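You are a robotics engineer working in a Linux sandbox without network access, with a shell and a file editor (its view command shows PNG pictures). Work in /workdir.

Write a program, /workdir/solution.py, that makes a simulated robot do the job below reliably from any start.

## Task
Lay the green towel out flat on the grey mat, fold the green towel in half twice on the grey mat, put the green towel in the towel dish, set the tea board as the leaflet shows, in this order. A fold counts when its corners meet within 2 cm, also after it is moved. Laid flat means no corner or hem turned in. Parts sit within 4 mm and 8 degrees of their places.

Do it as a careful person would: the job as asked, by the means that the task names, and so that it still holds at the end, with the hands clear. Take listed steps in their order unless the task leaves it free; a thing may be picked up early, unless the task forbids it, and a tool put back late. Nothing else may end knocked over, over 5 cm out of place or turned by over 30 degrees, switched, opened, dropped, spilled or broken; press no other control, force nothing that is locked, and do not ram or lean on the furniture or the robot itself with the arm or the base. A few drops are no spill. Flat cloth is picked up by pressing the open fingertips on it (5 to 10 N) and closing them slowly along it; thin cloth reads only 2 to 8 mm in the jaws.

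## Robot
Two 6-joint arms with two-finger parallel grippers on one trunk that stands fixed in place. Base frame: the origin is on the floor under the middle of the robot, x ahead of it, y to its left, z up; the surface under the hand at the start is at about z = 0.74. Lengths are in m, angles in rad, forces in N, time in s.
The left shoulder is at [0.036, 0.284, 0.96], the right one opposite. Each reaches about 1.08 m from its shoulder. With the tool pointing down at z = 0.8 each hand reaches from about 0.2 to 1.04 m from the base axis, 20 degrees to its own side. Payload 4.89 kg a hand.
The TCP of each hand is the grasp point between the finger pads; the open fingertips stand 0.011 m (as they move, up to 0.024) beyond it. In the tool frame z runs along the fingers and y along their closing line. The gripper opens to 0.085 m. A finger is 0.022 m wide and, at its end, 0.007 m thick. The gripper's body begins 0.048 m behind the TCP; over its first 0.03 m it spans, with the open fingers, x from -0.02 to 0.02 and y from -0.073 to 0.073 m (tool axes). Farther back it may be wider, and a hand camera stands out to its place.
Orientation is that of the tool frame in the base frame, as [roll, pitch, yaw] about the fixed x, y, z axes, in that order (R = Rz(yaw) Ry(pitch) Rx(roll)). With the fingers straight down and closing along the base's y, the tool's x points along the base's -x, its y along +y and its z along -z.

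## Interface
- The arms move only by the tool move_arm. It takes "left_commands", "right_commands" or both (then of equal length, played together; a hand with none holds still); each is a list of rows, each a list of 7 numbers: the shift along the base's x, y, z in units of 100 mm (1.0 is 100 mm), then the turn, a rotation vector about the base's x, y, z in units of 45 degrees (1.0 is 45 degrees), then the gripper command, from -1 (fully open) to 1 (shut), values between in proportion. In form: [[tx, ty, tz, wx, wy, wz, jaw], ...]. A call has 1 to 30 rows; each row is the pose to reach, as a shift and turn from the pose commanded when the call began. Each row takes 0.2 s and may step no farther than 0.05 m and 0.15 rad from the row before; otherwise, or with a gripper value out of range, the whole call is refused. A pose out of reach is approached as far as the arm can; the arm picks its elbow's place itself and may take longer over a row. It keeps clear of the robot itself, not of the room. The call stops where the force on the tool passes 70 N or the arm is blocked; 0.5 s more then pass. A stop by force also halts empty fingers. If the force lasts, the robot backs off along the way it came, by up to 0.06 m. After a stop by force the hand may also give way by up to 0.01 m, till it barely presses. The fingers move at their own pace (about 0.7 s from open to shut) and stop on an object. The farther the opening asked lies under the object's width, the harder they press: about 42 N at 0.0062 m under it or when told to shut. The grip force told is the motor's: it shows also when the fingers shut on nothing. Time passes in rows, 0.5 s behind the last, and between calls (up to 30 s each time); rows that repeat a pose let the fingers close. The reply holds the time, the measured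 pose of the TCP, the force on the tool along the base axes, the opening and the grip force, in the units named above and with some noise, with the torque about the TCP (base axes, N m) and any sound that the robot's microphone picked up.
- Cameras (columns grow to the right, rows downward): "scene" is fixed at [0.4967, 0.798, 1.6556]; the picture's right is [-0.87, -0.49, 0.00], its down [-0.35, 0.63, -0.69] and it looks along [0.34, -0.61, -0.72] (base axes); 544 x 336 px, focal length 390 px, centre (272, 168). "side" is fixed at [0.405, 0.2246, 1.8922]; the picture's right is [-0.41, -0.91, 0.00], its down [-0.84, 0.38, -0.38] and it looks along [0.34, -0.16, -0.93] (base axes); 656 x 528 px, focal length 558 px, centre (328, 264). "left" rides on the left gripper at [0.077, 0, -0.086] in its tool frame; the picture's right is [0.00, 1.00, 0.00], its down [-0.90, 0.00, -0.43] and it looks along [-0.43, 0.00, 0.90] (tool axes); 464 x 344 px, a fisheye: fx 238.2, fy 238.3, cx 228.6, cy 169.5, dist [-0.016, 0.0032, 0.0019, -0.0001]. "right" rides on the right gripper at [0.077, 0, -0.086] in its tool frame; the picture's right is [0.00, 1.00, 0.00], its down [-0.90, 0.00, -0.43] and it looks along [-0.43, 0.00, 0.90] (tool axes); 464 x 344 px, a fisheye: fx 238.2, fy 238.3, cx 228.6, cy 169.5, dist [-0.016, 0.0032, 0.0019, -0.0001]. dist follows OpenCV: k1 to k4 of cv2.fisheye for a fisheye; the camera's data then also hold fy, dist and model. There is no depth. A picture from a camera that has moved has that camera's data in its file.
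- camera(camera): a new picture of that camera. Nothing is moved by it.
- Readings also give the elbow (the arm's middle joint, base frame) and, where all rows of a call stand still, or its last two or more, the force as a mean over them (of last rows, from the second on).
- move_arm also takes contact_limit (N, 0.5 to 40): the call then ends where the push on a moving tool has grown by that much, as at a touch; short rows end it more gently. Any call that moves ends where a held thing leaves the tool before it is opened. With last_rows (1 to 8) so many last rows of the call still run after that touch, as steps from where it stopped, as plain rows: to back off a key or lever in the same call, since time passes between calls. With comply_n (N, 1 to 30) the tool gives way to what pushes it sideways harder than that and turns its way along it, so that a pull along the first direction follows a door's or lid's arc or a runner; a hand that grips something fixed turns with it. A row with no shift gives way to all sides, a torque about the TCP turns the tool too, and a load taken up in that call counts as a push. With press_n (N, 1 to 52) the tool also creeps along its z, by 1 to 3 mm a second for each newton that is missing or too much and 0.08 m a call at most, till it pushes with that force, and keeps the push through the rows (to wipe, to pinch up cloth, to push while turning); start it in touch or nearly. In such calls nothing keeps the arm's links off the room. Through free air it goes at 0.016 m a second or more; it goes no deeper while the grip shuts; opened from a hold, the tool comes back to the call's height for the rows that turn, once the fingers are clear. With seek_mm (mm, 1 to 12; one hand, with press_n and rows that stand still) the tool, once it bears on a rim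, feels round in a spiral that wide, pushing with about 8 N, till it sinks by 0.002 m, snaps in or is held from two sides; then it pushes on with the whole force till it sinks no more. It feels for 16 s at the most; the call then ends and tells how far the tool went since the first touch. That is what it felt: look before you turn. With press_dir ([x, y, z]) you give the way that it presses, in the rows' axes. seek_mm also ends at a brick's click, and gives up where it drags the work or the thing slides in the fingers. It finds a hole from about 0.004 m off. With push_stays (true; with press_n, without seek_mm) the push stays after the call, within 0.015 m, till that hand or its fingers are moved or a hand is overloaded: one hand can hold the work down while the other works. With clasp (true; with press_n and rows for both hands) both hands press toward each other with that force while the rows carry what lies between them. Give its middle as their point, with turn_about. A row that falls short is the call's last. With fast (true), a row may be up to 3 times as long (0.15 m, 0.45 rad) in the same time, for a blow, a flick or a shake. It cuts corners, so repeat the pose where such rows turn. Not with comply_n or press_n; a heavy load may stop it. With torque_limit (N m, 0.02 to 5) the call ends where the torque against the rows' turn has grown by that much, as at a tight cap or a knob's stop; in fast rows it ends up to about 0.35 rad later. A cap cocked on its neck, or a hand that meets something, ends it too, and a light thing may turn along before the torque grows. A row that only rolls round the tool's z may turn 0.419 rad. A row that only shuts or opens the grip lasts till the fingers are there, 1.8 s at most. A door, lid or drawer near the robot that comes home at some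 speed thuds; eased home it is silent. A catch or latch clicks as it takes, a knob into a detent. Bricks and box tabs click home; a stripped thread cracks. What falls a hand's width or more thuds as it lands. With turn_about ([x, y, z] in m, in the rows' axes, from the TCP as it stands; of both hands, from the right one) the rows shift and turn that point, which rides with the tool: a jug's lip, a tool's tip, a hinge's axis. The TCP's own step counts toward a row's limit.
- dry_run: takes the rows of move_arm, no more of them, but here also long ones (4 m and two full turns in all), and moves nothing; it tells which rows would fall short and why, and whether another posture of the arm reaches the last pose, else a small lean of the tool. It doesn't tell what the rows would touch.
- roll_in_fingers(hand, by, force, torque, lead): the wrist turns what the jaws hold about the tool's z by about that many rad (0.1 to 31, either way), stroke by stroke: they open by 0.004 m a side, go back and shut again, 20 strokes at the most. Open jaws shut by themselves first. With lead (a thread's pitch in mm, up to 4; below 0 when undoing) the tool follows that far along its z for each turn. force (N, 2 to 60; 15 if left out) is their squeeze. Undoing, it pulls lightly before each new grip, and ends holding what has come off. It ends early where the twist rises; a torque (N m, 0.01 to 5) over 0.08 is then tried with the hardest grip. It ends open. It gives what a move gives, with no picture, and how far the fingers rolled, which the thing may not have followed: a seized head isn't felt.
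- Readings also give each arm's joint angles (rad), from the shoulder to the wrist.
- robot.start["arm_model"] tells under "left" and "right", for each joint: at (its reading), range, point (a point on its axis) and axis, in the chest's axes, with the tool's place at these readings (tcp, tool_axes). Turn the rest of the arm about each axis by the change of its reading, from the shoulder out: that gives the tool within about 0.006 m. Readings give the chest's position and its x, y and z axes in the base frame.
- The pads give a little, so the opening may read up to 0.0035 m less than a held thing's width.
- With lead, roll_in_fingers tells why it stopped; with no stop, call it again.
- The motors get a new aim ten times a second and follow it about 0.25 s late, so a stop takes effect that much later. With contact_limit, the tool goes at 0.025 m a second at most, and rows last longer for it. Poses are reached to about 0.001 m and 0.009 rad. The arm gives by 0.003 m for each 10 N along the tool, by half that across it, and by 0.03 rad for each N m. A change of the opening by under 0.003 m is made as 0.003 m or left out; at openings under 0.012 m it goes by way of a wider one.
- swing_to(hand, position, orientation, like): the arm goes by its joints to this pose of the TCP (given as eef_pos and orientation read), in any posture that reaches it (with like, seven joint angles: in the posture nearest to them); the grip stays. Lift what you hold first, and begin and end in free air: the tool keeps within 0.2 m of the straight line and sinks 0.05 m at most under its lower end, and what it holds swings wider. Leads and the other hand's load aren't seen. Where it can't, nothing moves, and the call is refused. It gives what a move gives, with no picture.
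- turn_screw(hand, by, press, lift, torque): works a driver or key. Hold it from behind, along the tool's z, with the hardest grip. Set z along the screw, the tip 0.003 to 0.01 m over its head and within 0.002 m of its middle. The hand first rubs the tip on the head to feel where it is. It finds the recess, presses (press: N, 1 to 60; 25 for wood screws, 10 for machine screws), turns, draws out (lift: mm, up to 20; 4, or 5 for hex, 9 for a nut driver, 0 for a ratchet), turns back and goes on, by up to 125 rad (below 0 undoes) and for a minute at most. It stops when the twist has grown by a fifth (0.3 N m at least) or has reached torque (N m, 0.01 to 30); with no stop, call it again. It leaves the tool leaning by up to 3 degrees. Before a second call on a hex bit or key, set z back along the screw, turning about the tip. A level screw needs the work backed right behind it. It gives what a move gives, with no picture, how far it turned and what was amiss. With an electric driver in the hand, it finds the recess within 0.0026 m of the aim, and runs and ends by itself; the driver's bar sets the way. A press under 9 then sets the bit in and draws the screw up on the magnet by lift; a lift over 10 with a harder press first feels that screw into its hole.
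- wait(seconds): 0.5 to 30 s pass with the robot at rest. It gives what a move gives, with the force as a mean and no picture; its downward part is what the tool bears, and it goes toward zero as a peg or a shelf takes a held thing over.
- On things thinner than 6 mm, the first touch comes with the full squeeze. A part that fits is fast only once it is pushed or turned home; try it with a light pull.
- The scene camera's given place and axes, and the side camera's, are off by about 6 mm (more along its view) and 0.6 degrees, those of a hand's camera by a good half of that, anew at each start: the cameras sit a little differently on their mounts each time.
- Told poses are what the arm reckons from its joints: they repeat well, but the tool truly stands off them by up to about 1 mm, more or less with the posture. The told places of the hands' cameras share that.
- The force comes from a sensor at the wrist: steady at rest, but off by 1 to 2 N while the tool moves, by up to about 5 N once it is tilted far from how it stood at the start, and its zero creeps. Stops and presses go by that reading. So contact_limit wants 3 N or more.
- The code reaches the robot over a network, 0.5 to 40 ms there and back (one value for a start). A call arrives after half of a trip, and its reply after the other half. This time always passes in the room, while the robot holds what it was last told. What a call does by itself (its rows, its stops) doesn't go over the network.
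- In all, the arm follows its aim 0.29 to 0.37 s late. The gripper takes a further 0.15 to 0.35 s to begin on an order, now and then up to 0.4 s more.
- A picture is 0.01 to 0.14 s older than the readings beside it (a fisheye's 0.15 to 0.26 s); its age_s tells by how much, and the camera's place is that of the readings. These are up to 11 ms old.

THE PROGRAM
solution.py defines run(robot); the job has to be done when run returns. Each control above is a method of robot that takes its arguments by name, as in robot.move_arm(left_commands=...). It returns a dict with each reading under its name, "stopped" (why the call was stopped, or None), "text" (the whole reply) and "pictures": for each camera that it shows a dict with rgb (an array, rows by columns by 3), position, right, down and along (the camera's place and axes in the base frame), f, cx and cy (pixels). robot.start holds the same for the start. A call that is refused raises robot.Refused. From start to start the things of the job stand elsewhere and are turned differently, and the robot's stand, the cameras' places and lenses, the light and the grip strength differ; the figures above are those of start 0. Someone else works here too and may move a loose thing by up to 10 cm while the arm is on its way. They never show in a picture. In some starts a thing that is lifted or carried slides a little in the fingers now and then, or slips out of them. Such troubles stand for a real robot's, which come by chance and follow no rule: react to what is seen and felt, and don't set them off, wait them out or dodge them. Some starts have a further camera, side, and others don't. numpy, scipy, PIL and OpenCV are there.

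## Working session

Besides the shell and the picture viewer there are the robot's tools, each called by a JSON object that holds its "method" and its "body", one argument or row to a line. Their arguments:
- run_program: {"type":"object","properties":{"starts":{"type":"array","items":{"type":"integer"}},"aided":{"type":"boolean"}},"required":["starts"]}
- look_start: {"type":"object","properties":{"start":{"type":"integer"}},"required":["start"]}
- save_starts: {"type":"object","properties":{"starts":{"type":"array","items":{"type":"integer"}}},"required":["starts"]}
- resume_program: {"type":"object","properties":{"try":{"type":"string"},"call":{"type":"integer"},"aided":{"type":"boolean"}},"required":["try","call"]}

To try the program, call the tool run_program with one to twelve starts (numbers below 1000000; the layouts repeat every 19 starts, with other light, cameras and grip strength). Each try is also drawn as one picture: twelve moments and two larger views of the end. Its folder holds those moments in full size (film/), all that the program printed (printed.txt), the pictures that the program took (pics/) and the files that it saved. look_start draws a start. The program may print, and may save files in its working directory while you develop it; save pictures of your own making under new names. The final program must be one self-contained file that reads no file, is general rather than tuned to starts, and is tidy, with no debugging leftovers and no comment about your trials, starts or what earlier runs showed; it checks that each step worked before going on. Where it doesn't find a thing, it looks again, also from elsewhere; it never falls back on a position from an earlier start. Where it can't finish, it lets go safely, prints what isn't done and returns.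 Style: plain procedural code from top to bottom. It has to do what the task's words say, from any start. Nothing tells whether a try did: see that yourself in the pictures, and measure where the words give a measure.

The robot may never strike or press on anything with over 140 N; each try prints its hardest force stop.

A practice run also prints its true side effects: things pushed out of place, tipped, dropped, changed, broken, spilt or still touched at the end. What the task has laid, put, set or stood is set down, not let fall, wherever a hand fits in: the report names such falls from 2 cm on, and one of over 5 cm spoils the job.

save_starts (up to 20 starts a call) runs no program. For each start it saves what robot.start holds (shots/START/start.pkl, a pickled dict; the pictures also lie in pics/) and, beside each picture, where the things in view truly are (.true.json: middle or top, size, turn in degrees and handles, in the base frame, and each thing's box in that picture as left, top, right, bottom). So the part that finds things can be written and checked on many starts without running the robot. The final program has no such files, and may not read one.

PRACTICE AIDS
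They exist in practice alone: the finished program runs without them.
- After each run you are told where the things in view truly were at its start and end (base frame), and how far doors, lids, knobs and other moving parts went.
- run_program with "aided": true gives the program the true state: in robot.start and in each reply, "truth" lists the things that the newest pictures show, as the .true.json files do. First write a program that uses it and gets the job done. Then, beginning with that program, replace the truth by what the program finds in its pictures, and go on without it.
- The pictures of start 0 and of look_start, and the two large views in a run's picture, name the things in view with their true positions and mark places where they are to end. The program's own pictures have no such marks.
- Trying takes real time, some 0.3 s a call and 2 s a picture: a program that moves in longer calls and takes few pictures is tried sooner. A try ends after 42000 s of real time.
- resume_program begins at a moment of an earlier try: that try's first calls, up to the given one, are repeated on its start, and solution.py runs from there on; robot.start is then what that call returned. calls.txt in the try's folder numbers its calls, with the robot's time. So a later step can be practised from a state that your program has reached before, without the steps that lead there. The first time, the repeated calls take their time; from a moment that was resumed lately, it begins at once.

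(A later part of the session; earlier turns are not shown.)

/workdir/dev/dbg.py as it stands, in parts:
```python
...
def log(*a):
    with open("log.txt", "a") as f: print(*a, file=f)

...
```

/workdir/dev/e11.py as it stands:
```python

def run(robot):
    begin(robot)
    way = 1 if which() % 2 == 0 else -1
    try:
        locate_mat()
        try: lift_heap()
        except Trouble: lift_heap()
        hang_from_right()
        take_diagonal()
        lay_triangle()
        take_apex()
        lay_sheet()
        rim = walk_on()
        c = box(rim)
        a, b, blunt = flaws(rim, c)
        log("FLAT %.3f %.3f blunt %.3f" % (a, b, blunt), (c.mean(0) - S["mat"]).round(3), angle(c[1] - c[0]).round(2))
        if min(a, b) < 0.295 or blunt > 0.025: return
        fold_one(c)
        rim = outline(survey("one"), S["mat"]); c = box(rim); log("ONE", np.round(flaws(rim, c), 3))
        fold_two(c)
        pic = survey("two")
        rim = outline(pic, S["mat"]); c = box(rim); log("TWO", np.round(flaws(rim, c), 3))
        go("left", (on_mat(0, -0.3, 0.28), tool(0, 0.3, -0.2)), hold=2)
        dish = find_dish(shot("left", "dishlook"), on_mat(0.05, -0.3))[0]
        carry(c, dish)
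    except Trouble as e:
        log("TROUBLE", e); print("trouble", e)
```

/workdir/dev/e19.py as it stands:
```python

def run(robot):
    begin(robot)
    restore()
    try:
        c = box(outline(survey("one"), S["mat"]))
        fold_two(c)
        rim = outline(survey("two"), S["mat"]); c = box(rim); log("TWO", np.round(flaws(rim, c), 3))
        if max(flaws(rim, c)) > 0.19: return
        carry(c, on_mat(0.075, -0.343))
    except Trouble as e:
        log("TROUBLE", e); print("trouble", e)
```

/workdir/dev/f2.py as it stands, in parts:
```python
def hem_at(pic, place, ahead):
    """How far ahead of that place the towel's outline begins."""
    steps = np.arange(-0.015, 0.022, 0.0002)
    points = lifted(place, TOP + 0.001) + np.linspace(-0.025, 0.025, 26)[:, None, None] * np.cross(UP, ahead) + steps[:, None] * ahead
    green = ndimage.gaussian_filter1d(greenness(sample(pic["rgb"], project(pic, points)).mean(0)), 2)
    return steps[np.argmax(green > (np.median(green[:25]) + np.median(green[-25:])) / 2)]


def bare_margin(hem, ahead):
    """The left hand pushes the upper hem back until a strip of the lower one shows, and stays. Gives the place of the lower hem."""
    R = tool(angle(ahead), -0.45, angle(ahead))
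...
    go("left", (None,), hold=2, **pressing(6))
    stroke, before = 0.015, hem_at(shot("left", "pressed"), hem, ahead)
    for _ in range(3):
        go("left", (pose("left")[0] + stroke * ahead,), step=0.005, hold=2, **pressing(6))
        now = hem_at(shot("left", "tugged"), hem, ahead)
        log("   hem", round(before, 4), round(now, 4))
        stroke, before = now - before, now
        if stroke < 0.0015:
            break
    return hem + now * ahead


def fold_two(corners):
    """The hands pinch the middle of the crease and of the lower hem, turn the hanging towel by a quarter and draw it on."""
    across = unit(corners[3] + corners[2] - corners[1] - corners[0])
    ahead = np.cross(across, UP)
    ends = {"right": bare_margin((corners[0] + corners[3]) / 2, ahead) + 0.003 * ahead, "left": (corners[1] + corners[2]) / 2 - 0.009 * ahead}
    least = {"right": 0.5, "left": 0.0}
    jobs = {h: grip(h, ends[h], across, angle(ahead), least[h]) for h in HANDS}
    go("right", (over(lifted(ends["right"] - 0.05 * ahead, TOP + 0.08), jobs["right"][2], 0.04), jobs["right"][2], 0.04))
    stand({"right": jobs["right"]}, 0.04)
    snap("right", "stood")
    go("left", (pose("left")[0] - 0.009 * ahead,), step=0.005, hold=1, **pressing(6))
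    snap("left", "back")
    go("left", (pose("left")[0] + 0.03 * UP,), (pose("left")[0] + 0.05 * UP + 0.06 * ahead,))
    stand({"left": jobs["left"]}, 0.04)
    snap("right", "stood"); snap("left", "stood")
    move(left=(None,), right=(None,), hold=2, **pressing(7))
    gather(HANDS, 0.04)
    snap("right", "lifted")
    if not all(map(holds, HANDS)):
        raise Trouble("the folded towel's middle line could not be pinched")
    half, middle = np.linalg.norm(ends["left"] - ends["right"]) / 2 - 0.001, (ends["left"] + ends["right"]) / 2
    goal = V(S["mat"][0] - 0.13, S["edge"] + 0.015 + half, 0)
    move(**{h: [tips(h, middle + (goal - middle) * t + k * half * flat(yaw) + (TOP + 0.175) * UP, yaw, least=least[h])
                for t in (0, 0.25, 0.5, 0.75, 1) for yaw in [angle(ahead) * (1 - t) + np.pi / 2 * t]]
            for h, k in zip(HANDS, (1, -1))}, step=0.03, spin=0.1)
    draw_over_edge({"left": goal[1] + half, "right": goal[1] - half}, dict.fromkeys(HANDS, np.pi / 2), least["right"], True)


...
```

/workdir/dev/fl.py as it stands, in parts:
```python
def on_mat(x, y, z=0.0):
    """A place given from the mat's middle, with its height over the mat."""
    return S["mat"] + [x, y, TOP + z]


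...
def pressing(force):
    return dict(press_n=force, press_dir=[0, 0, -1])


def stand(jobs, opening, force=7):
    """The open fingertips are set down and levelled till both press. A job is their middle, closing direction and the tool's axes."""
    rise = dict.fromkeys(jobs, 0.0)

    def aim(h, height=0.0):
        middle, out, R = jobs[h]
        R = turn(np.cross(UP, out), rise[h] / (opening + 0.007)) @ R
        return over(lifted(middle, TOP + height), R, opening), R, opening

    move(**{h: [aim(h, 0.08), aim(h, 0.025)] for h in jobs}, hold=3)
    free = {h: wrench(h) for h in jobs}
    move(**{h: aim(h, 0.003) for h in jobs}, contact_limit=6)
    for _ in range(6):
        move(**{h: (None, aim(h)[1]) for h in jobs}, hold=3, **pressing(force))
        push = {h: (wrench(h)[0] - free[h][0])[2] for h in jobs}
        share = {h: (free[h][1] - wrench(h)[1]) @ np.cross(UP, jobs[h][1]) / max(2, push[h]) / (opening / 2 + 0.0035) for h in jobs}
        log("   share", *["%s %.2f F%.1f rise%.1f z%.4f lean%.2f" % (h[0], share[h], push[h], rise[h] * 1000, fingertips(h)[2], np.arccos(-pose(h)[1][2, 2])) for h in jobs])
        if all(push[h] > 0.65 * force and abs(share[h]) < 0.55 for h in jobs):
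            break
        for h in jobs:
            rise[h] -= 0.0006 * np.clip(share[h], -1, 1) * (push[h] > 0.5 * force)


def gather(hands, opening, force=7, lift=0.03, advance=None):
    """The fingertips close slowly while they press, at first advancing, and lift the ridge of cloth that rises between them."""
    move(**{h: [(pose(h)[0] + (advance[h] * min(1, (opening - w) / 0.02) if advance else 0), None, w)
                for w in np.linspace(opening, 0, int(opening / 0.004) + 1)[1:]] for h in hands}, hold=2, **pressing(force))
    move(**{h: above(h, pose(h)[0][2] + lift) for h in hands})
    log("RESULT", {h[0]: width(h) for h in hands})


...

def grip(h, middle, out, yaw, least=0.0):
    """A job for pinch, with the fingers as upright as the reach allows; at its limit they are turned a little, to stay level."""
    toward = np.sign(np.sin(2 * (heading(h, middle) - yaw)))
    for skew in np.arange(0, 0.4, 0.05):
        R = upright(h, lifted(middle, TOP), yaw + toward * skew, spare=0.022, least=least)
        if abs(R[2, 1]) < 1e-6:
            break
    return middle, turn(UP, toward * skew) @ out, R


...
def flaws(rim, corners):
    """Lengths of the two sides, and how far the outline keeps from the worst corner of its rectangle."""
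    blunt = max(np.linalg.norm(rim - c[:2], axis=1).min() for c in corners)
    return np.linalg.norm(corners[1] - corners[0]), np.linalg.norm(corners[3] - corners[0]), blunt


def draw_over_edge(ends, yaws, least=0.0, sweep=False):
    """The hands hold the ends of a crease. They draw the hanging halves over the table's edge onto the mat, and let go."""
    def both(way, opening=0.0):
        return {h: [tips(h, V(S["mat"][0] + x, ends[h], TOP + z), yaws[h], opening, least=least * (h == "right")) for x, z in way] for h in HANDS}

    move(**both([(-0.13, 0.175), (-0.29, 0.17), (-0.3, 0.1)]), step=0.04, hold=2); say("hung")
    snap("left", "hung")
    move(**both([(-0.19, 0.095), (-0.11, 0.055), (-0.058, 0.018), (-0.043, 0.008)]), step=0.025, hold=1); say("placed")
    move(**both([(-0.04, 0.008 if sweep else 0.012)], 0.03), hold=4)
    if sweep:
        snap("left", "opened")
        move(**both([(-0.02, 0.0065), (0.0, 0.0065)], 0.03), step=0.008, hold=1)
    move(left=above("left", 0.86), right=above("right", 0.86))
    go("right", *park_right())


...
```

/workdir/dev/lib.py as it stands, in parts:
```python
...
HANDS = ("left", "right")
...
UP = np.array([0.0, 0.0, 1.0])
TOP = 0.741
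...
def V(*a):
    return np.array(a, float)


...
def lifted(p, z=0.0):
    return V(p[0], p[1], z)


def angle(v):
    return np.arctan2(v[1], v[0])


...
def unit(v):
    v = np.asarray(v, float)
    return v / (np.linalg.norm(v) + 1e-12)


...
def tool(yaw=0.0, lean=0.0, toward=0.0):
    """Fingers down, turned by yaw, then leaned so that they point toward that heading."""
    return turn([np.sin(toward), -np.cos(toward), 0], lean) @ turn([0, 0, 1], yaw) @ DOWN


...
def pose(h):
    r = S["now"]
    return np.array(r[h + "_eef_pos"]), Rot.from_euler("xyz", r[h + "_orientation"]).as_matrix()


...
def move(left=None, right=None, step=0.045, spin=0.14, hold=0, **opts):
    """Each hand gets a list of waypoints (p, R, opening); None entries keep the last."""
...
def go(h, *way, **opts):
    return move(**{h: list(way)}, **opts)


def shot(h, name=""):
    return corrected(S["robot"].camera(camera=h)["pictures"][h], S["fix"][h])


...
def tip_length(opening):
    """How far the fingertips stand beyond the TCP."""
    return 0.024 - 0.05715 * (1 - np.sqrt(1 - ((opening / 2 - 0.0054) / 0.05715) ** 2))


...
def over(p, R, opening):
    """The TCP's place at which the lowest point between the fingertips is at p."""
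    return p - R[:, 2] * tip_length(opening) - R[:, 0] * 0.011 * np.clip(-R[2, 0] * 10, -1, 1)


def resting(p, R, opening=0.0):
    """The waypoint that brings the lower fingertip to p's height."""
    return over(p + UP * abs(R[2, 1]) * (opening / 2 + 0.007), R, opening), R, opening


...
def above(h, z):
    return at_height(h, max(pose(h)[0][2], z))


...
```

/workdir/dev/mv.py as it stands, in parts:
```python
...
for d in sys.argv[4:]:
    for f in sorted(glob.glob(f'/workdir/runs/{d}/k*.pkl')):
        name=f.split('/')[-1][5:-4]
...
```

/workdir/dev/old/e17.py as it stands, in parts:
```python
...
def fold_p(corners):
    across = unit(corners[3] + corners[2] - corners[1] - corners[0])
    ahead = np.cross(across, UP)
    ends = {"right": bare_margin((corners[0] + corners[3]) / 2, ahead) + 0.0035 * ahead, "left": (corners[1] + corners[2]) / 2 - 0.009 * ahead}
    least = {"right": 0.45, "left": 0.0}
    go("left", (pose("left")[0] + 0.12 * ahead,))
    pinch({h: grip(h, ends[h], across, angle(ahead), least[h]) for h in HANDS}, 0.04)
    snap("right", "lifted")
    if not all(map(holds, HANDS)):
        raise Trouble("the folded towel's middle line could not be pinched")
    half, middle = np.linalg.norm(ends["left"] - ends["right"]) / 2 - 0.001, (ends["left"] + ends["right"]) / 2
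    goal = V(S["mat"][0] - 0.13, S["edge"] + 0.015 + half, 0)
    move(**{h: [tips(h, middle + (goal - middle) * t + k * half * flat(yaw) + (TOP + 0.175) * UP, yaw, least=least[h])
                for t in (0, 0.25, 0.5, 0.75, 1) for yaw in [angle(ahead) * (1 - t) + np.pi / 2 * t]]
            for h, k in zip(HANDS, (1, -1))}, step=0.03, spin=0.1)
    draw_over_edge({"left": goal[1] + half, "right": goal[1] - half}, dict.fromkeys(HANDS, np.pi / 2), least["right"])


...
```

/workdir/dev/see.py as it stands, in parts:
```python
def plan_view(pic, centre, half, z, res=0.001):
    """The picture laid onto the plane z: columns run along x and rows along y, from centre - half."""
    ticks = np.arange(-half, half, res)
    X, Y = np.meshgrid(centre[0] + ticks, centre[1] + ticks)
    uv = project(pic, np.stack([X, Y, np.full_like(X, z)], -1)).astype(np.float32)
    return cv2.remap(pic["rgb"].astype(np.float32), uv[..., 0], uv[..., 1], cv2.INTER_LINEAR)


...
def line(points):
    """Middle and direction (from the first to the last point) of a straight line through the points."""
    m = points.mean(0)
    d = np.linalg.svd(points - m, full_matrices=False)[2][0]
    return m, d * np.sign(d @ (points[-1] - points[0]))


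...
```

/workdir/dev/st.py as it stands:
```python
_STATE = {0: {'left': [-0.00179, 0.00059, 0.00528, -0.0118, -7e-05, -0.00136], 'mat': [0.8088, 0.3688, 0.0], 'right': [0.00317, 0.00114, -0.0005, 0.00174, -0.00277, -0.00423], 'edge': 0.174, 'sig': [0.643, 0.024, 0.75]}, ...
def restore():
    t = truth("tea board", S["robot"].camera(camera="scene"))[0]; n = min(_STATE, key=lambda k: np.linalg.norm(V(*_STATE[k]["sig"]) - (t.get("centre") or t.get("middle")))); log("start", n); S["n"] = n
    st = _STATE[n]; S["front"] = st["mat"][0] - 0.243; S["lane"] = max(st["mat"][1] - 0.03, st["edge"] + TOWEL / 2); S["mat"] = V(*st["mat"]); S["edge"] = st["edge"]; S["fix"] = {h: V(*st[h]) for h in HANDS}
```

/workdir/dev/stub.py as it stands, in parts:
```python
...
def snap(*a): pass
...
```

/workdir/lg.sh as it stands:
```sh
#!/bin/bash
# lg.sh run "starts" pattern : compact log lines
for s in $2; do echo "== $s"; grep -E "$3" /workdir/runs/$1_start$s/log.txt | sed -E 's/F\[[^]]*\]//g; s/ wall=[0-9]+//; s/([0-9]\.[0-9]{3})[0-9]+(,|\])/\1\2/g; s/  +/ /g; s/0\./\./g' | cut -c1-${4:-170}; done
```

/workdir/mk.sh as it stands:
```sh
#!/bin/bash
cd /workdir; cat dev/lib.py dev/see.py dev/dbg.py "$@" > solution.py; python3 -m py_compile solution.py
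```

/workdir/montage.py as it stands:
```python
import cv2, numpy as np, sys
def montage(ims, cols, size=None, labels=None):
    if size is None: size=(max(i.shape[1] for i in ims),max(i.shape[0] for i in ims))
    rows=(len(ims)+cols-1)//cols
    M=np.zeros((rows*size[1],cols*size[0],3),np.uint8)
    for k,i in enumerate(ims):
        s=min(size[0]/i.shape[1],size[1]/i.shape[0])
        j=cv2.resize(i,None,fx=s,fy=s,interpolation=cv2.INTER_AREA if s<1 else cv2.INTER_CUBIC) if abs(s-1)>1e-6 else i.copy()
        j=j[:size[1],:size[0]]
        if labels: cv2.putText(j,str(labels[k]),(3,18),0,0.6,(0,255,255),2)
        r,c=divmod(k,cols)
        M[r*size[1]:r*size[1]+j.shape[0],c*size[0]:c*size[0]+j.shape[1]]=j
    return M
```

View /workdir/v/a.png

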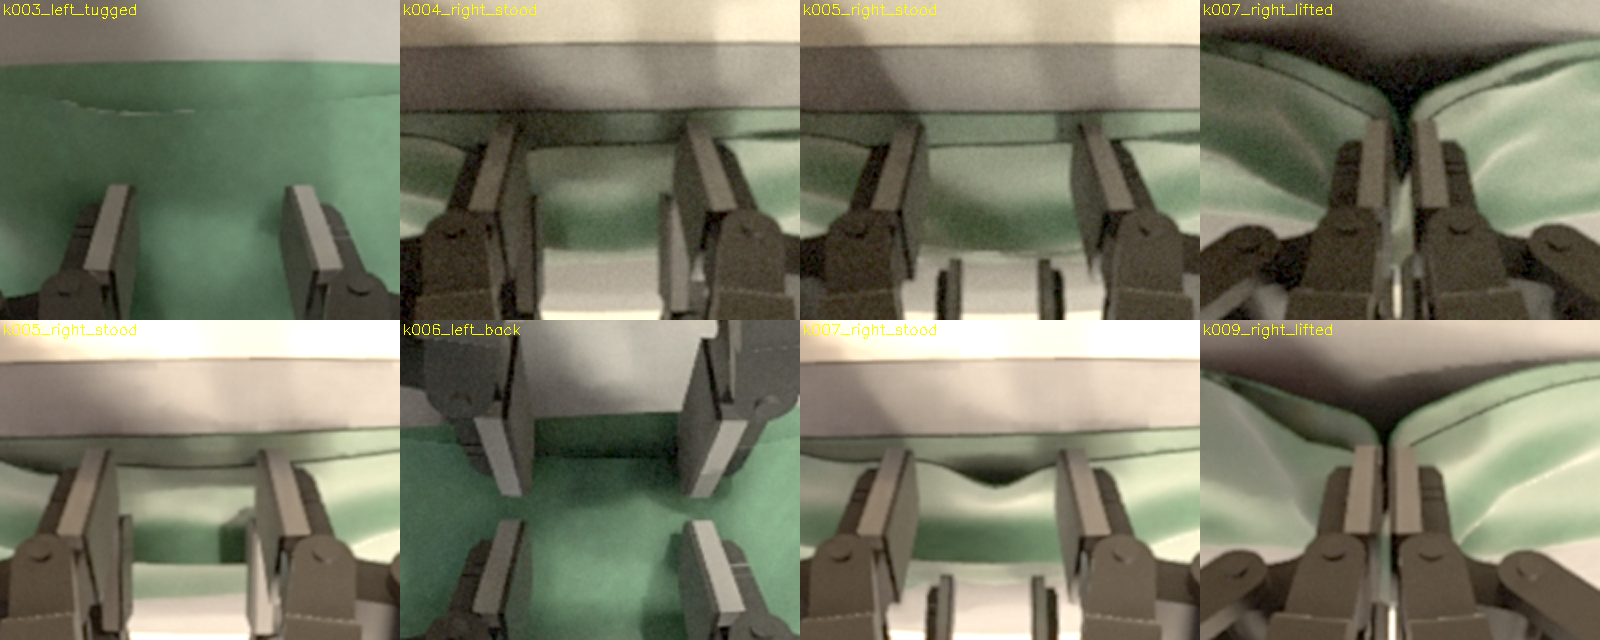

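```bash
cd /workdir && python3 - <<'EOF'
s=open('dev/fl.py').read()
s=s.replace("least=0.0, sweep=False):","least=0.0):").replace('''0.008 if sweep else 0.012''','0.012')
a=s.index("    if sweep:");b=s.index('    move(left=above("left", 0.86), right=above("right", 0.86))',a)
s=s[:a]+s[b:]
open('dev/fl.py','w').write(s)
s=open('dev/f2.py').read()
s=s.replace('least["right"], True)','least["right"])')
s=s.replace("-0.45, angle(ahead))","-0.6, angle(ahead))").replace("0.04 * ahead, TOP + z), R, 0.04)","0.012 * ahead, TOP + z), R, 0.084)").replace("0.04 * ahead, TOP + 0.004), R, 0.04)","0.012 * ahead, TOP + 0.004), R, 0.084)")
s=s.replace("stroke, before = 0.015,","stroke, before = 0.013,").replace("+ 0.003 * ahead,","+ 0.001 * ahead,").replace('"right": 0.5,','"right": 0.55,').replace("- 0.009 * ahead,), step","- 0.008 * ahead,), step")
s=s.replace('''(pose("left")[0] + 0.03 * UP,), (pose("left")[0] + 0.05 * UP + 0.06 * ahead,))''','''(pose("left")[0] + 0.02 * UP + 0.01 * ahead,), (pose("left")[0] + 0.05 * UP + 0.09 * ahead,))''')
open('dev/f2.py','w').write(s)
EOF
./mk.sh dev/fl.py dev/f2.py dev/st.py dev/e19.py
cat > dev/zoom.py <<'EOF'
"""zoom.py regex cols dir... : enlarged, brightened middles of saved pictures"""
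import pickle,glob,cv2,sys,re,numpy as np
ims=[]
for d in sys.argv[3:]:
    for f in sorted(glob.glob(f'/workdir/runs/{d}/k*.pkl')):
        if not re.search(sys.argv[1],f.split('/')[-1]): continue
        c=pickle.load(open(f,'rb'))['rgb'][110:290,120:340,::-1].astype(np.float32)
        c=cv2.resize(np.clip((c/255)**0.6*290,0,255).astype(np.uint8),None,fx=1.6,fy=1.6,interpolation=cv2.INTER_CUBIC)
        cv2.putText(c,d[4:]+' '+f.split('/')[-1][:-4],(2,14),0,0.45,(0,255,255)); ims.append(c)
n=int(sys.argv[2]); ims+=[ims[0]*0]*(-len(ims)%n)
cv2.imwrite('/workdir/v/a.png',np.vstack([np.hstack(ims[i:i+n]) for i in range(0,len(ims),n)]))
EOF
```

```text
(no output)
```

{"method": "resume_program", "body": {
  "try": "038_start0",
  "call": 115,
  "aided": true
}}

```text
start 0: the program ran to its end; ended at 311 s after 46 calls; force stops 0; side effects: none; picture: runs/058_start0/film.png
truly, at the start (base frame, m): green towel middle [0.973, -0.197, 0.758], its own corners [[0.983, -0.15, 0.741], [1.053, -0.249, 0.766], [0.984, -0.303, 0.741], [0.864, -0.089, 0.741]], 32% lying open; grey mat top [0.81, 0.37, 0.741], turned -90.0 degrees; towel dish top [0.885, 0.027, 0.744], turned -90.0 degrees; tea board middle [0.643, 0.024, 0.75], turned 92.0 degrees; clay teapot middle [0.761, -0.162, 0.766], turned -94.0 degrees; tea strainer middle [0.716, -0.289, 0.759], turned -172.0 degrees; teapot lid middle [0.779, -0.257, 0.756], turned -94.0 degrees; tasting cup middle [0.653, -0.111, 0.757], turned 87.0 degrees; tasting cup middle [0.642, -0.185, 0.757], turned -84.0 degrees; tasting cup middle [0.64, -0.26, 0.757], turned -64.0 degrees; leaflet middle [0.57, -0.447, 0.873], turned 0.0 degrees; brown sugar jar middle [0.605, -0.605, 0.807], turned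 0.0 degrees; syrup stand middle [0.77, -0.65, 0.764], turned 0.0 degrees; pump collar middle [0.495, -0.63, 0.755], turned 0.0 degrees; honey jar middle [0.935, -0.605, 0.807], turned 0.0 degrees
truly, at the end (base frame, m): green towel middle [0.681, 0.296, 0.75], its own corners [[0.649, 0.373, 0.742], [0.606, 0.372, 0.742], [0.627, 0.177, 0.746], [0.627, 0.178, 0.744]], 34% lying open; grey mat top [0.81, 0.37, 0.741], turned -90.0 degrees; towel dish top [0.885, 0.027, 0.744], turned -90.0 degrees; tea board middle [0.643, 0.024, 0.75], turned 92.0 degrees; clay teapot middle [0.761, -0.162, 0.766], turned -94.0 degrees; tea strainer middle [0.716, -0.289, 0.759], turned -172.0 degrees; teapot lid middle [0.779, -0.257, 0.756], turned -94.0 degrees; tasting cup middle [0.653, -0.111, 0.757], turned 87.0 degrees; tasting cup middle [0.642, -0.185, 0.757], turned -84.0 degrees; tasting cup middle [0.64, -0.26, 0.757], turned -64.0 degrees; towel dish middle [0.885, 0.027, 0.75], turned -90.0 degrees
```

```bash
cd /workdir && ./lg.sh 058 0 'towel (tugged|back|lifted|two|dish )|hem|RESULT|TWO|TROUB|STOP|INF' 250; rm -f v/a.png; python3 dev/zoom.py 'right_stood|back|k00._right_lifted|two|dish\.' 3 058_start0
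```

```text
== 0
 towel tugged open .5 own [[.638, .177, .742], [.626, .493, .742], [.628, .496, .744], [.627, .187, .742]] top .76 spread .319 k3
 hem .001 .0102
 towel tugged open .49 own [[.638, .177, .742], [.626, .49, .742], [.628, .494, .744], [.627, .188, .742]] top .76 spread .317 k4
 hem .0102 .0154
 towel tugged open .49 own [[.638, .177, .742], [.627, .488, .742], [.629, .492, .744], [.627, .19, .742]] top .762 spread .315 k5
 hem .0154 .0172
 towel back open .49 own [[.638, .177, .742], [.627, .487, .742], [.629, .492, .744], [.626, .19, .742]] top .761 spread .315 k7
RESULT {'l': .002, 'r': .0019}
 towel lifted open .47 own [[.643, .178, .742], [.633, .49, .742], [.632, .477, .746], [.628, .203, .742]] top .783 spread .312 k10
 towel two open .34 own [[.649, .373, .742], [.606, .372, .742], [.627, .177, .746], [.627, .178, .744]] top .781 spread .197 k12
TWO [.164 .24 .073]
```

View /workdir/v/a.png

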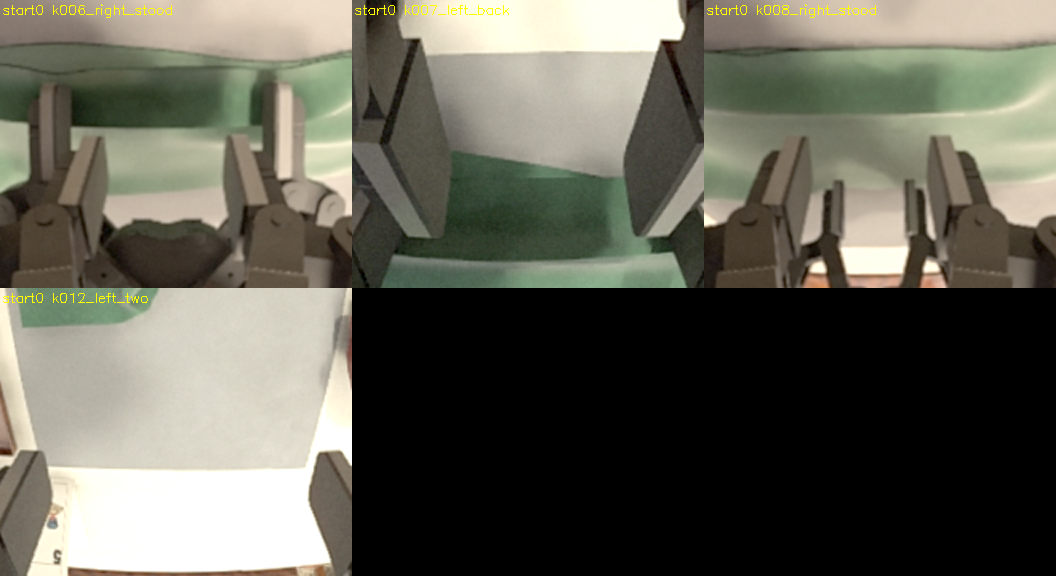

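```bash
cd /workdir && ./lg.sh 058 0 'share|flick|hem' 250; python3 - <<'EOF'
import pickle,glob
for f in sorted(glob.glob('/workdir/runs/058_start0/k00[5-9]*.pkl')):
    p=pickle.load(open(f,'rb')); print(f[-24:], {h:p['tcp'][h][0].round(4).tolist() for h in p['tcp']})
EOF
sed -n '116,140p' runs/058_start0/calls.txt | tr '\n' ';'
```

```text
== 0
 hem .001 .0102
 hem .0102 .0154
 hem .0154 .0172
 share r -1.68 F-12.5 rise.0 z.7824 lean.55
 share r -3.29 F-12.2 rise.0 z.7824 lean.55
 share r -2.98 F-12.6 rise.0 z.7825 lean.55
 share r -2.97 F-12.5 rise.0 z.7825 lean.55
 share r -1.51 F-12.4 rise.0 z.7824 lean.55
 share r -1.52 F-12.6 rise.0 z.7824 lean.55
flicker t=274.9 stopped in row 3 (left hand): the held thing left the tool; | l [.738, .337, .805] w=.0832 | r [.636, .341, .798] w=.0406
 share l -.07 F6.4 rise.0 z.7426 lean.00
flicker t=286.2 stopped in row 9 (right hand): the held thing left the tool; | l [.772, .337, .766] w=.007 | r [.636, .341, .776] w=.0038
rt0/k005_left_tugged.pkl {'left': [0.6557, 0.3403, 0.7577], 'right': [0.538, 0.0085, 0.9612]}
rt0/k006_right_stood.pkl {'left': [0.6563, 0.3402, 0.7576], 'right': [0.6351, 0.3417, 0.8012]}
tart0/k007_left_back.pkl {'left': [0.6522, 0.3407, 0.7572], 'right': [0.6339, 0.3422, 0.8013]}
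rt0/k008_right_stood.pkl {'left': [0.7719, 0.3378, 0.7647], 'right': [0.6362, 0.341, 0.7983]}
art0/k009_left_stood.pkl {'left': [0.7719, 0.3378, 0.7647], 'right': [0.6362, 0.341, 0.7983]}
116 244.2 s camera;117 245.7 s move_arm;118 245.7 s camera;119 248.5 s move_arm;120 249.6 s move_arm;121 250.9 s move_arm;122 250.9 s camera;123 253.2 s move_arm;124 253.3 s camera;125 254.8 s move_arm;126 254.8 s camera;127 256.3 s move_arm;128 256.3 s camera;129 259.2 s move_arm;130 262.5 s move_arm;131 263.4 s move_arm;132 264.8 s move_arm;133 266.3 s move_arm;134 267.8 s move_arm;135 269.3 s move_arm;136 270.8 s move_arm;137 272.3 s move_arm;138 272.3 s camera;139 273.6 s move_arm;140 273.6 s camera;
```

```bash
cd /workdir && cat dev/off.py | head -40 && rm -f v/a.png && python3 - <<'EOF'
exec(open('/workdir/dev/off.py').read())
import pickle,glob
ims=[]
for f,y in (('runs/052_start16/k004_right_stood.pkl',0.281),('runs/057_start0/k005_right_stood.pkl',0.341),('runs/053_start0/k005_right_stood.pkl',0.341)):
    p=pickle.load(open(f,'rb')); P,R=p['tcp']['right']
    tip=P+R[:,2]*tip_length(0.04); edge=tip+R[:,0]*0.011
    print(f,'edge',edge.round(4))
    v=plan_view(p,V(0.635,y),0.04,TOP+0.001,0.0002)
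    im=np.clip((v[...,::-1]/255)**0.6*290,0,255).astype(np.uint8).copy()
    u=int((edge[0]-0.595)/0.0002); cv2.line(im,(u,0),(u,60),(0,0,255),1); cv2.line(im,(u,170),(u,230),(0,0,255),1)
    for k in range(0,400,25): cv2.line(im,(k,392),(k,400),(255,255,0),1)
    ims.append(im)
cv2.imwrite('v/a.png',np.hstack(ims))
EOF
```

```text
import sys, pickle, glob, json
sys.path.insert(0,'/workdir'); sys.path.insert(0,'/workdir/dev')
from lib import *
from montage import montage
class FR: pass
def load_start(i):
    r=FR(); r.start=pickle.load(open(f'/workdir/shots/{i}/start.pkl','rb')); begin(r); return r.start
def tri(obs):
    A=np.zeros((3,3)); b=np.zeros(3)
    for pic,uv in obs:
        d=rays(pic,uv); M=np.eye(3)-np.outer(d,d); A+=M; b+=M@pic['position']
    return np.linalg.solve(A,b)
def L(f): return pickle.load(open(f,'rb'))
def bgr(p): return np.ascontiguousarray(p['rgb'][...,::-1])
def T(p,name): return [t for t in (p.get('truth') or []) if t['name']==name]
def topview(p,x0,x1,y0,y1,res=0.001,z=0.742):
    X,Y=np.meshgrid(np.arange(x1,x0,-res),np.arange(y1,y0,-res),indexing='ij')
    uv=project(p,np.stack([X,Y,np.full_like(X,z)],-1)).astype(np.float32)
    return cv2.remap(bgr(p),uv[...,0],uv[...,1],cv2.INTER_CUBIC)
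def marked(p):
    im=bgr(p).copy()
    for t in T(p,'green towel'):
        for c in t['own_corners']: cv2.circle(im,tuple(project(p,c).astype(int)),4,(0,0,255),1)
    return im
def top(p,my,res=0.001):
    q=dict(p); q['rgb']=marked(p)[...,::-1]
    return topview(q,0.56,1.08,my-0.26,my+0.26,res)
MY={i:0.37 for i in range(19)}; MY.update({6:.27,8:.27,7:.47,12:.47,9:.42,17:.42,16:.32})
log=lambda *a:print(*a)
exec(open('/workdir/dev/see.py').read())
def show(p,my,res=0.0014,half=0.28,z=0.742,cx=0.81):
    """top view (x up, y left) with outline, vertices (yellow) and true corners (red)"""
    im=topview(p,cx-half,cx+half,my-half,my+half,res,z)
    px=lambda q:(int(round((my+half-q[1])/res)),int(round((cx+half-q[0])/res)))
    try:
        rim=outline(p,(cx,my),z)
        for v in vertices(rim):
            cv2.circle(im,px(v['p']),2,(0,255,255),-1); cv2.putText(im,'%d'%np.degrees(v['angle']),px(v['p']+[.005,-.005,0]),0,0.35,(0,255,255),1)
        cv2.putText(im,'%.3f'%(cv2.contourArea(rim.astype(np.float32))/0.09),(3,im.shape[0]-6),0,0.5,(255,255,255),1)
    except Exception as e: print(e)
runs/052_start16/k004_right_stood.pkl edge [0.6293 0.2815 0.7428]
runs/057_start0/k005_right_stood.pkl edge [0.6313 0.3415 0.7424]
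runs/053_start0/k005_right_stood.pkl edge [0.6312 0.3408 0.7422]
```

View /workdir/v/a.png

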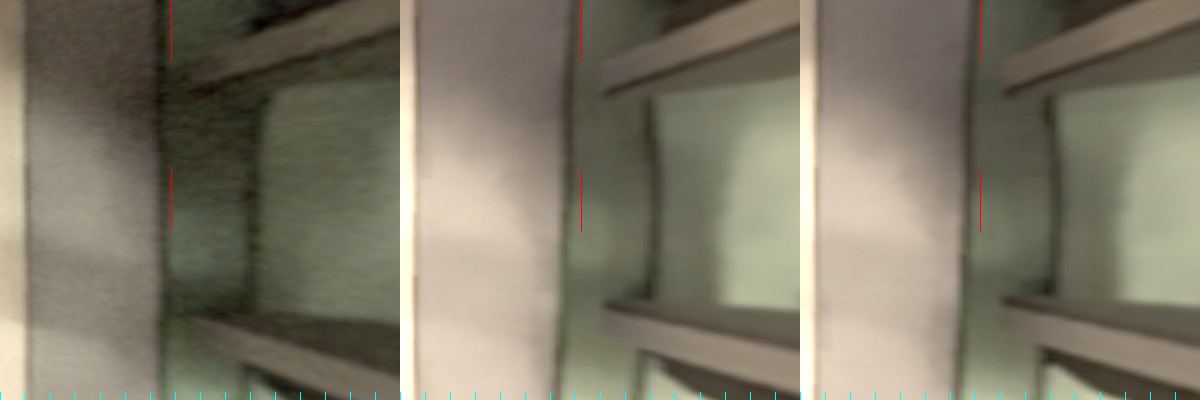

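```bash
cd /workdir && python3 - <<'EOF'
s=open('dev/f2.py').read()
a=s.index('def bare_margin(');b=s.index('    snap("right", "lifted")\n    if not all')
s=s[:a]+'''def bare_margin(hem, ahead):
    """The left hand pushes the upper hem back until a strip of the lower one shows. Gives the place of the lower hem."""
    R = tool(angle(ahead))
    go("left", *[resting(lifted(hem + 0.024 * ahead, TOP + z), R, 0.04) for z in (0.07, 0.015)], hold=1)
    go("left", resting(lifted(hem + 0.024 * ahead, TOP + 0.004), R, 0.04), step=0.008)
    go("left", (None,), hold=2, **pressing(5))
    stroke, before = 0.013, hem_at(shot("left", "pressed"), hem, ahead)
    for _ in range(3):
        go("left", (pose("left")[0] + stroke * ahead,), step=0.005, hold=2, **pressing(5))
        now = hem_at(shot("left", "tugged"), hem, ahead)
        log("   hem", round(before, 4), round(now, 4))
        stroke, before = now - before, now
        if stroke < 0.0015:
            break
    go("left", above("left", 0.81), (lifted(hem + 0.15 * ahead, 0.85),))
    return hem + now * ahead


def fold_two(corners):
    """The hands pinch the middle of the crease and of the lower hem, turn the hanging towel by a quarter and draw it on."""
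    across = unit(corners[3] + corners[2] - corners[1] - corners[0])
    ahead = np.cross(across, UP)
    ends = {"right": bare_margin((corners[0] + corners[3]) / 2, ahead), "left": (corners[1] + corners[2]) / 2 - 0.009 * ahead}
    least = {"right": 0.55, "left": 0.0}
    stand({h: grip(h, ends[h], across, angle(ahead), least[h]) for h in HANDS}, 0.04)
    snap("right", "stood")
    gather(HANDS, 0.04)
'''+s[b:]
open('dev/f2.py','w').write(s)
EOF
./mk.sh dev/fl.py dev/f2.py dev/st.py dev/e19.py
```

```text
(no output)
```

{"method": "resume_program", "body": {
  "try": "038_start0",
  "call": 115,
  "aided": true
}}

```text
start 0: the program ran to its end; ended at 292 s after 28 calls; force stops 0; side effects: none; picture: runs/059_start0/film.png
truly, at the start (base frame, m): green towel middle [0.973, -0.197, 0.758], its own corners [[0.983, -0.15, 0.741], [1.053, -0.249, 0.766], [0.984, -0.303, 0.741], [0.864, -0.089, 0.741]], 32% lying open; grey mat top [0.81, 0.37, 0.741], turned -90.0 degrees; towel dish top [0.885, 0.027, 0.744], turned -90.0 degrees; tea board middle [0.643, 0.024, 0.75], turned 92.0 degrees; clay teapot middle [0.761, -0.162, 0.766], turned -94.0 degrees; tea strainer middle [0.716, -0.289, 0.759], turned -172.0 degrees; teapot lid middle [0.779, -0.257, 0.756], turned -94.0 degrees; tasting cup middle [0.653, -0.111, 0.757], turned 87.0 degrees; tasting cup middle [0.642, -0.185, 0.757], turned -84.0 degrees; tasting cup middle [0.64, -0.26, 0.757], turned -64.0 degrees; leaflet middle [0.57, -0.447, 0.873], turned 0.0 degrees; brown sugar jar middle [0.605, -0.605, 0.807], turned 0.0 degrees; syrup stand middle [0.77, -0.65, 0.764], turned 0.0 degrees; pump collar middle [0.495, -0.63, 0.755], turned 0.0 degrees; honey jar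 middle [0.935, -0.605, 0.807], turned 0.0 degrees
truly, at the end (base frame, m): green towel middle [0.682, 0.302, 0.747], its own corners [[0.639, 0.36, 0.742], [0.603, 0.356, 0.742], [0.634, 0.181, 0.745], [0.638, 0.184, 0.743]], 34% lying open; grey mat top [0.81, 0.37, 0.741], turned -90.0 degrees; towel dish top [0.885, 0.027, 0.744], turned -90.0 degrees; tea board middle [0.643, 0.024, 0.75], turned 92.0 degrees; clay teapot middle [0.761, -0.162, 0.766], turned -94.0 degrees; tea strainer middle [0.716, -0.289, 0.759], turned -172.0 degrees; teapot lid middle [0.779, -0.257, 0.756], turned -94.0 degrees; tasting cup middle [0.653, -0.111, 0.757], turned 87.0 degrees; tasting cup middle [0.642, -0.185, 0.757], turned -84.0 degrees; tasting cup middle [0.64, -0.26, 0.757], turned -64.0 degrees; towel dish middle [0.885, 0.027, 0.75], turned -90.0 degrees
```

```bash
cd /workdir && ./lg.sh 059 0 'towel (stood|lifted|two|dish )|hem|share|RESULT|TWO|TROUB|STOP|INF' 250; rm -f v/a.png; python3 dev/zoom.py 'right_stood|k00._right_lifted|dish\.' 3 059_start0
```

```text
== 0
 hem .0012 .0084
 hem .0084 .0084
 share l -.31 F6.2 rise.0 z.7427 lean.01 r -.50 F4.7 rise.0 z.7482 lean.55
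 towel stood open .51 own [[.638, .177, .742], [.626, .493, .742], [.629, .493, .745], [.627, .189, .742]] top .763 spread .316 k5
RESULT {'l': .002, 'r': .0026}
 towel lifted open .46 own [[.638, .185, .742], [.626, .482, .742], [.63, .475, .746], [.632, .202, .743]] top .786 spread .297 k6
 towel two open .34 own [[.639, .36, .742], [.603, .356, .742], [.634, .181, .745], [.638, .184, .743]] top .778 spread .179 k8
TWO [.181 .227 .068]
```

View /workdir/v/a.png

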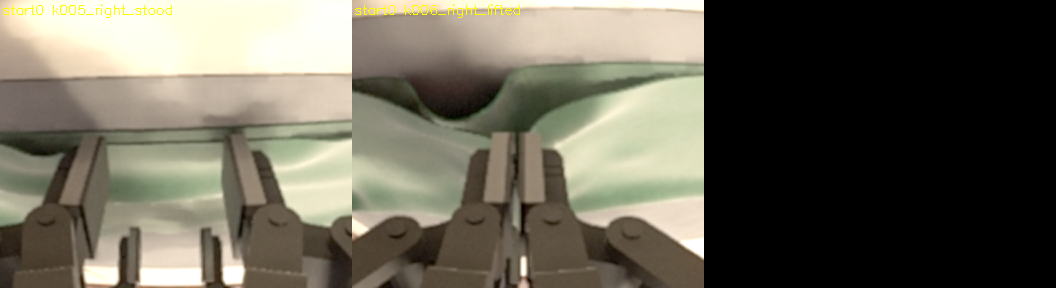

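```bash
cd /workdir && python3 - <<'EOF'
import pickle,glob,numpy as np
for f in sorted(glob.glob('/workdir/runs/03[278]_start*/k*_left_one.pkl')):
    p=pickle.load(open(f,'rb'))
    t=[x for x in p['truth'] if x['name']=='green towel'][0]; o=np.array(t['own_corners'])
    fs=sorted(glob.glob(f.rsplit('/',1)[0]+'/k*_left_walk.pkl'))
    if not fs: continue
    q=[x for x in pickle.load(open(fs[-1],'rb'))['truth'] if x['name']=='green towel'][0]; b=np.array(q['own_corners'])
    far=np.argsort(-b[:,0])[:2]; near=np.argsort(b[:,0])[:2]
    far=far[np.argsort(b[far,1])]; near=near[np.argsort(b[near,1])]
    d=(o[near]-o[far])*1000
    sh=(b[near]-b[far])[:,1]*1000
    print(f.split('/')[3], 'top-bottom R',d[0,:2].round(),'L',d[1,:2].round(),'len top %.0f bot %.0f'%(1000*np.ptp(o[near,1]),1000*np.ptp(o[far,1])),'| sheet near-far y',sh.round(),'hems %.0f %.0f'%(1000*np.linalg.norm(b[near[0]]-b[near[1]]),1000*np.linalg.norm(b[far[0]]-b[far[1]])),'sides',(1000*np.linalg.norm(b[near]-b[far],axis=1)).round(),'top',t['top_z'],q['top_z'])
EOF
```

```text
037_start0 top-bottom R [-2.  2.] L [ 1. -3.] len top 312 bot 317 | sheet near-far y [1. 0.] hems 315 316 sides [317. 312.] top 0.754 0.749
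037_start1 top-bottom R [-1.  7.] L [10.  1.] len top 312 bot 318 | sheet near-far y [-3. -4.] hems 315 316 sides [315. 316.] top 0.76 0.747
037_start13 top-bottom R [ 1. -1.] L [ 0. -5.] len top 314 bot 318 | sheet near-far y [-6. -9.] hems 313 316 sides [315. 315.] top 0.75 0.746
037_start16 top-bottom R [ 0. -4.] L [-1. -7.] len top 315 bot 318 | sheet near-far y [ -9. -14.] hems 310 315 sides [305. 315.] top 0.75 0.756
037_start6 top-bottom R [-2. -1.] L [-1. -3.] len top 317 bot 319 | sheet near-far y [-1.  2.] hems 317 314 sides [315. 315.] top 0.752 0.746
037_start9 top-bottom R [-4.  0.] L [-1.  1.] len top 317 bot 316 | sheet near-far y [-8. -6.] hems 316 314 sides [312. 316.] top 0.754 0.746
038_start0 top-bottom R [-10.   7.] L [0. 6.] len top 315 bot 316 | sheet near-far y [ 3. -3.] hems 309 315 sides [318. 313.] top 0.762 0.747
038_start16 top-bottom R [ 1. -2.] L [ 0. -5.] len top 312 bot 315 | sheet near-far y [ -4. -13.] hems 308 317 sides [311. 315.] top 0.75 0.747
038_start2 top-bottom R [ 2. -4.] L [-1. -7.] len top 314 bot 317 | sheet near-far y [-11. -17.] hems 309 315 sides [315. 316.] top 0.771 0.75
```

```bash
cd /workdir && python3 - <<'EOF'
s=open('dev/fl.py').read()
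s=s.replace('''        return over(lifted(middle, TOP + height), R, opening), R, opening

    move(**{h: [aim(h, 0.08), aim(h, 0.025)] for h in jobs}, hold=3)''','''        behind = lifted(R[:, 2]) * max(0, height - 0.01) / R[2, 2]
        return over(lifted(middle, TOP + height) + behind, R, opening), R, opening

    move(**{h: [aim(h, 0.08), aim(h, 0.025)] for h in jobs}, hold=3)''')
s=s.replace('move(**{h: aim(h, 0.003) for h in jobs}, contact_limit=6)','move(**{h: [aim(h, 0.01), aim(h, 0.003)] for h in jobs}, contact_limit=6)')
open('dev/fl.py','w').write(s)
s=open('dev/f2.py').read()
a=s.index('def bare_margin(');b=s.index('    snap("right", "lifted")\n    if not all')
s=s[:a]+'''def bare_margin(hem, ahead):
    """The left hand pushes the upper hem back until a strip of the lower one shows, and stays. Gives the place of the lower hem."""
    R = tool(angle(ahead), -0.45, angle(ahead))
    go("left", *[resting(lifted(hem + 0.04 * ahead, TOP + z), R, 0.04) for z in (0.07, 0.015)], hold=1)
    go("left", resting(lifted(hem + 0.04 * ahead, TOP + 0.004), R, 0.04), step=0.008)
    go("left", (None,), hold=2, **pressing(6))
    stroke, before = 0.0135, hem_at(shot("left", "pressed"), hem, ahead)
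    for _ in range(3):
        go("left", (pose("left")[0] + stroke * ahead,), step=0.005, hold=2, **pressing(6))
        now = hem_at(shot("left", "tugged"), hem, ahead)
        log("   hem", round(before, 4), round(now, 4))
        stroke, before = now - before, now
        if stroke < 0.0015:
            break
    return hem + now * ahead


def fold_two(corners):
    """The hands pinch the middle of the crease and of the lower hem, turn the hanging towel by a quarter and draw it on."""
    across = unit(corners[3] + corners[2] - corners[1] - corners[0])
    ahead = np.cross(across, UP)
    ends = {"right": bare_margin((corners[0] + corners[3]) / 2, ahead) + 0.001 * ahead, "left": (corners[1] + corners[2]) / 2 - 0.009 * ahead}
    least = {"right": 0.55, "left": 0.0}
    jobs = {h: grip(h, ends[h], across, angle(ahead), least[h]) for h in HANDS}
    go("right", resting(lifted(ends["right"] - 0.09 * ahead, TOP + 0.1), jobs["right"][2], 0.04))
    stand({"right": jobs["right"]}, 0.04)
    snap("right", "stood")
    go("left", (pose("left")[0] + 0.02 * UP + 0.01 * ahead,), (pose("left")[0] + 0.05 * UP + 0.09 * ahead,))
    stand({"left": jobs["left"]}, 0.04)
    move(left=(None,), right=(None,), hold=2, **pressing(7))
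    gather(HANDS, 0.04)
'''+s[b:]
open('dev/f2.py','w').write(s)
s=open('dev/e11.py').read()
s=s.replace("        go(\"left\", (on_mat(0, -0.3, 0.28)","        if max(flaws(rim, c)) > 0.19: return\n        go(\"left\", (on_mat(0, -0.3, 0.28)")
open('dev/e11.py','w').write(s)
EOF
./mk.sh dev/fl.py dev/f2.py dev/e11.py; cat dev/sm.py | head -30; cat v/layouts.txt | cut -c1-260 | head -22
```

```text
"""sm.py RUN : one line a stage for each start"""
import sys,glob,re,ast,numpy as np
for d in sorted(glob.glob(f'/workdir/runs/{sys.argv[1]}_start*'),key=lambda d:int(d.split('start')[1])):
    out=[]; n=0
    for l in open(d+'/log.txt'):
        m=re.match(r'\s+towel (\w+) open (\S+) own (\[.*\]\]) top (\S+)',l)
        if m:
            o=np.array(ast.literal_eval(m[3])); D=np.sort(np.linalg.norm(o[:,None]-o,axis=-1)[np.triu_indices(4,1)])
            if m[1]=='walk': n+=1; last=m[2]; first=m[2] if n==1 else first
            if m[1]=='one': out.append('one %d'%(D[1]*1000))
            if m[1] in ('two','dish','carried','hung','final'): out.append('%s %d'%(m[1],D[-1]*1000))
        if l.startswith('FLAT'): out.append('walks %d open %s %s'%(n,last,l[5:].strip().replace('0.','.')))
        if l.startswith('TROUBLE'): out.append(l.strip()[:70])
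        if l.startswith('RESULT') and n: out.append(re.sub(r"[{}' ]|0\.00","",l[8:].strip()))
    print(d.split('start')[1],'|'.join(out))
== 0 [0.5228, 0.2013, 1.0197] [0.6637, -0.3459, 1.021] [0.0002, 0.0, 0.9601] [('scene', (336, 544), [0.5, 0.8, 1.66], 390.0), ('side', (528, 656), [0.4, 0.22, 1.89], 558.3)]
    clay teapot (0.761, -0.162, 0.766) [0.106, 0.059, 0.052] -94.0  
    green towel (0.973, -0.197, 0.758)   0.32 0.798
    grey mat (0.81, 0.37, 0.741) [0.42, 0.42] -90.0  
    tasting cup (0.64, -0.26, 0.757) [0.046, 0.046, 0.034] -64.0  
    tasting cup (0.642, -0.185, 0.757) [0.046, 0.046, 0.034] -84.0  
    tasting cup (0.653, -0.111, 0.757) [0.046, 0.046, 0.034] 87.0  
    tea board (0.643, 0.024, 0.75) [0.176, 0.138, 0.021] 92.0  
    tea strainer (0.716, -0.289, 0.759) [0.041, 0.041, 0.039] -172.0  
    teapot lid (0.779, -0.257, 0.756) [0.043, 0.043, 0.032] -94.0  
    towel dish (0.885, 0.027, 0.744) [0.194, 0.194] -90.0  
== 1 [0.5703, 0.277, 1.0251] [0.6738, -0.3602, 1.0594] [-0.0, 0.0, 0.9601] [('scene', (336, 544), [1.31, 0.65, 1.57], 289.9), ('side', (528, 656), [0.17, 0.91, 1.17], 535.9)]
    clay teapot (0.734, -0.101, 0.766) [0.106, 0.059, 0.052] -88.0  
    green towel (0.935, -0.209, 0.76)   0.28 0.805
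    grey mat (0.81, 0.37, 0.741) [0.42, 0.42] -90.0  
    tasting cup (0.624, -0.267, 0.757) [0.046, 0.046, 0.034] 140.0  
    tasting cup (0.64, -0.066, 0.757) [0.046, 0.046, 0.034] 58.0  
    tasting cup (0.653, -0.192, 0.757) [0.046, 0.046, 0.034] -93.0  
    tea board (0.672, 0.113, 0.751) [0.176, 0.138, 0.021] 94.0  
    tea strainer (0.711, -0.262, 0.759) [0.041, 0.041, 0.039] -79.0  
    teapot lid (0.781, -0.259, 0.756) [0.043, 0.043, 0.032] -95.0  
    towel dish (0.885, 0.027, 0.744) [0.194, 0.194] -90.0  
```

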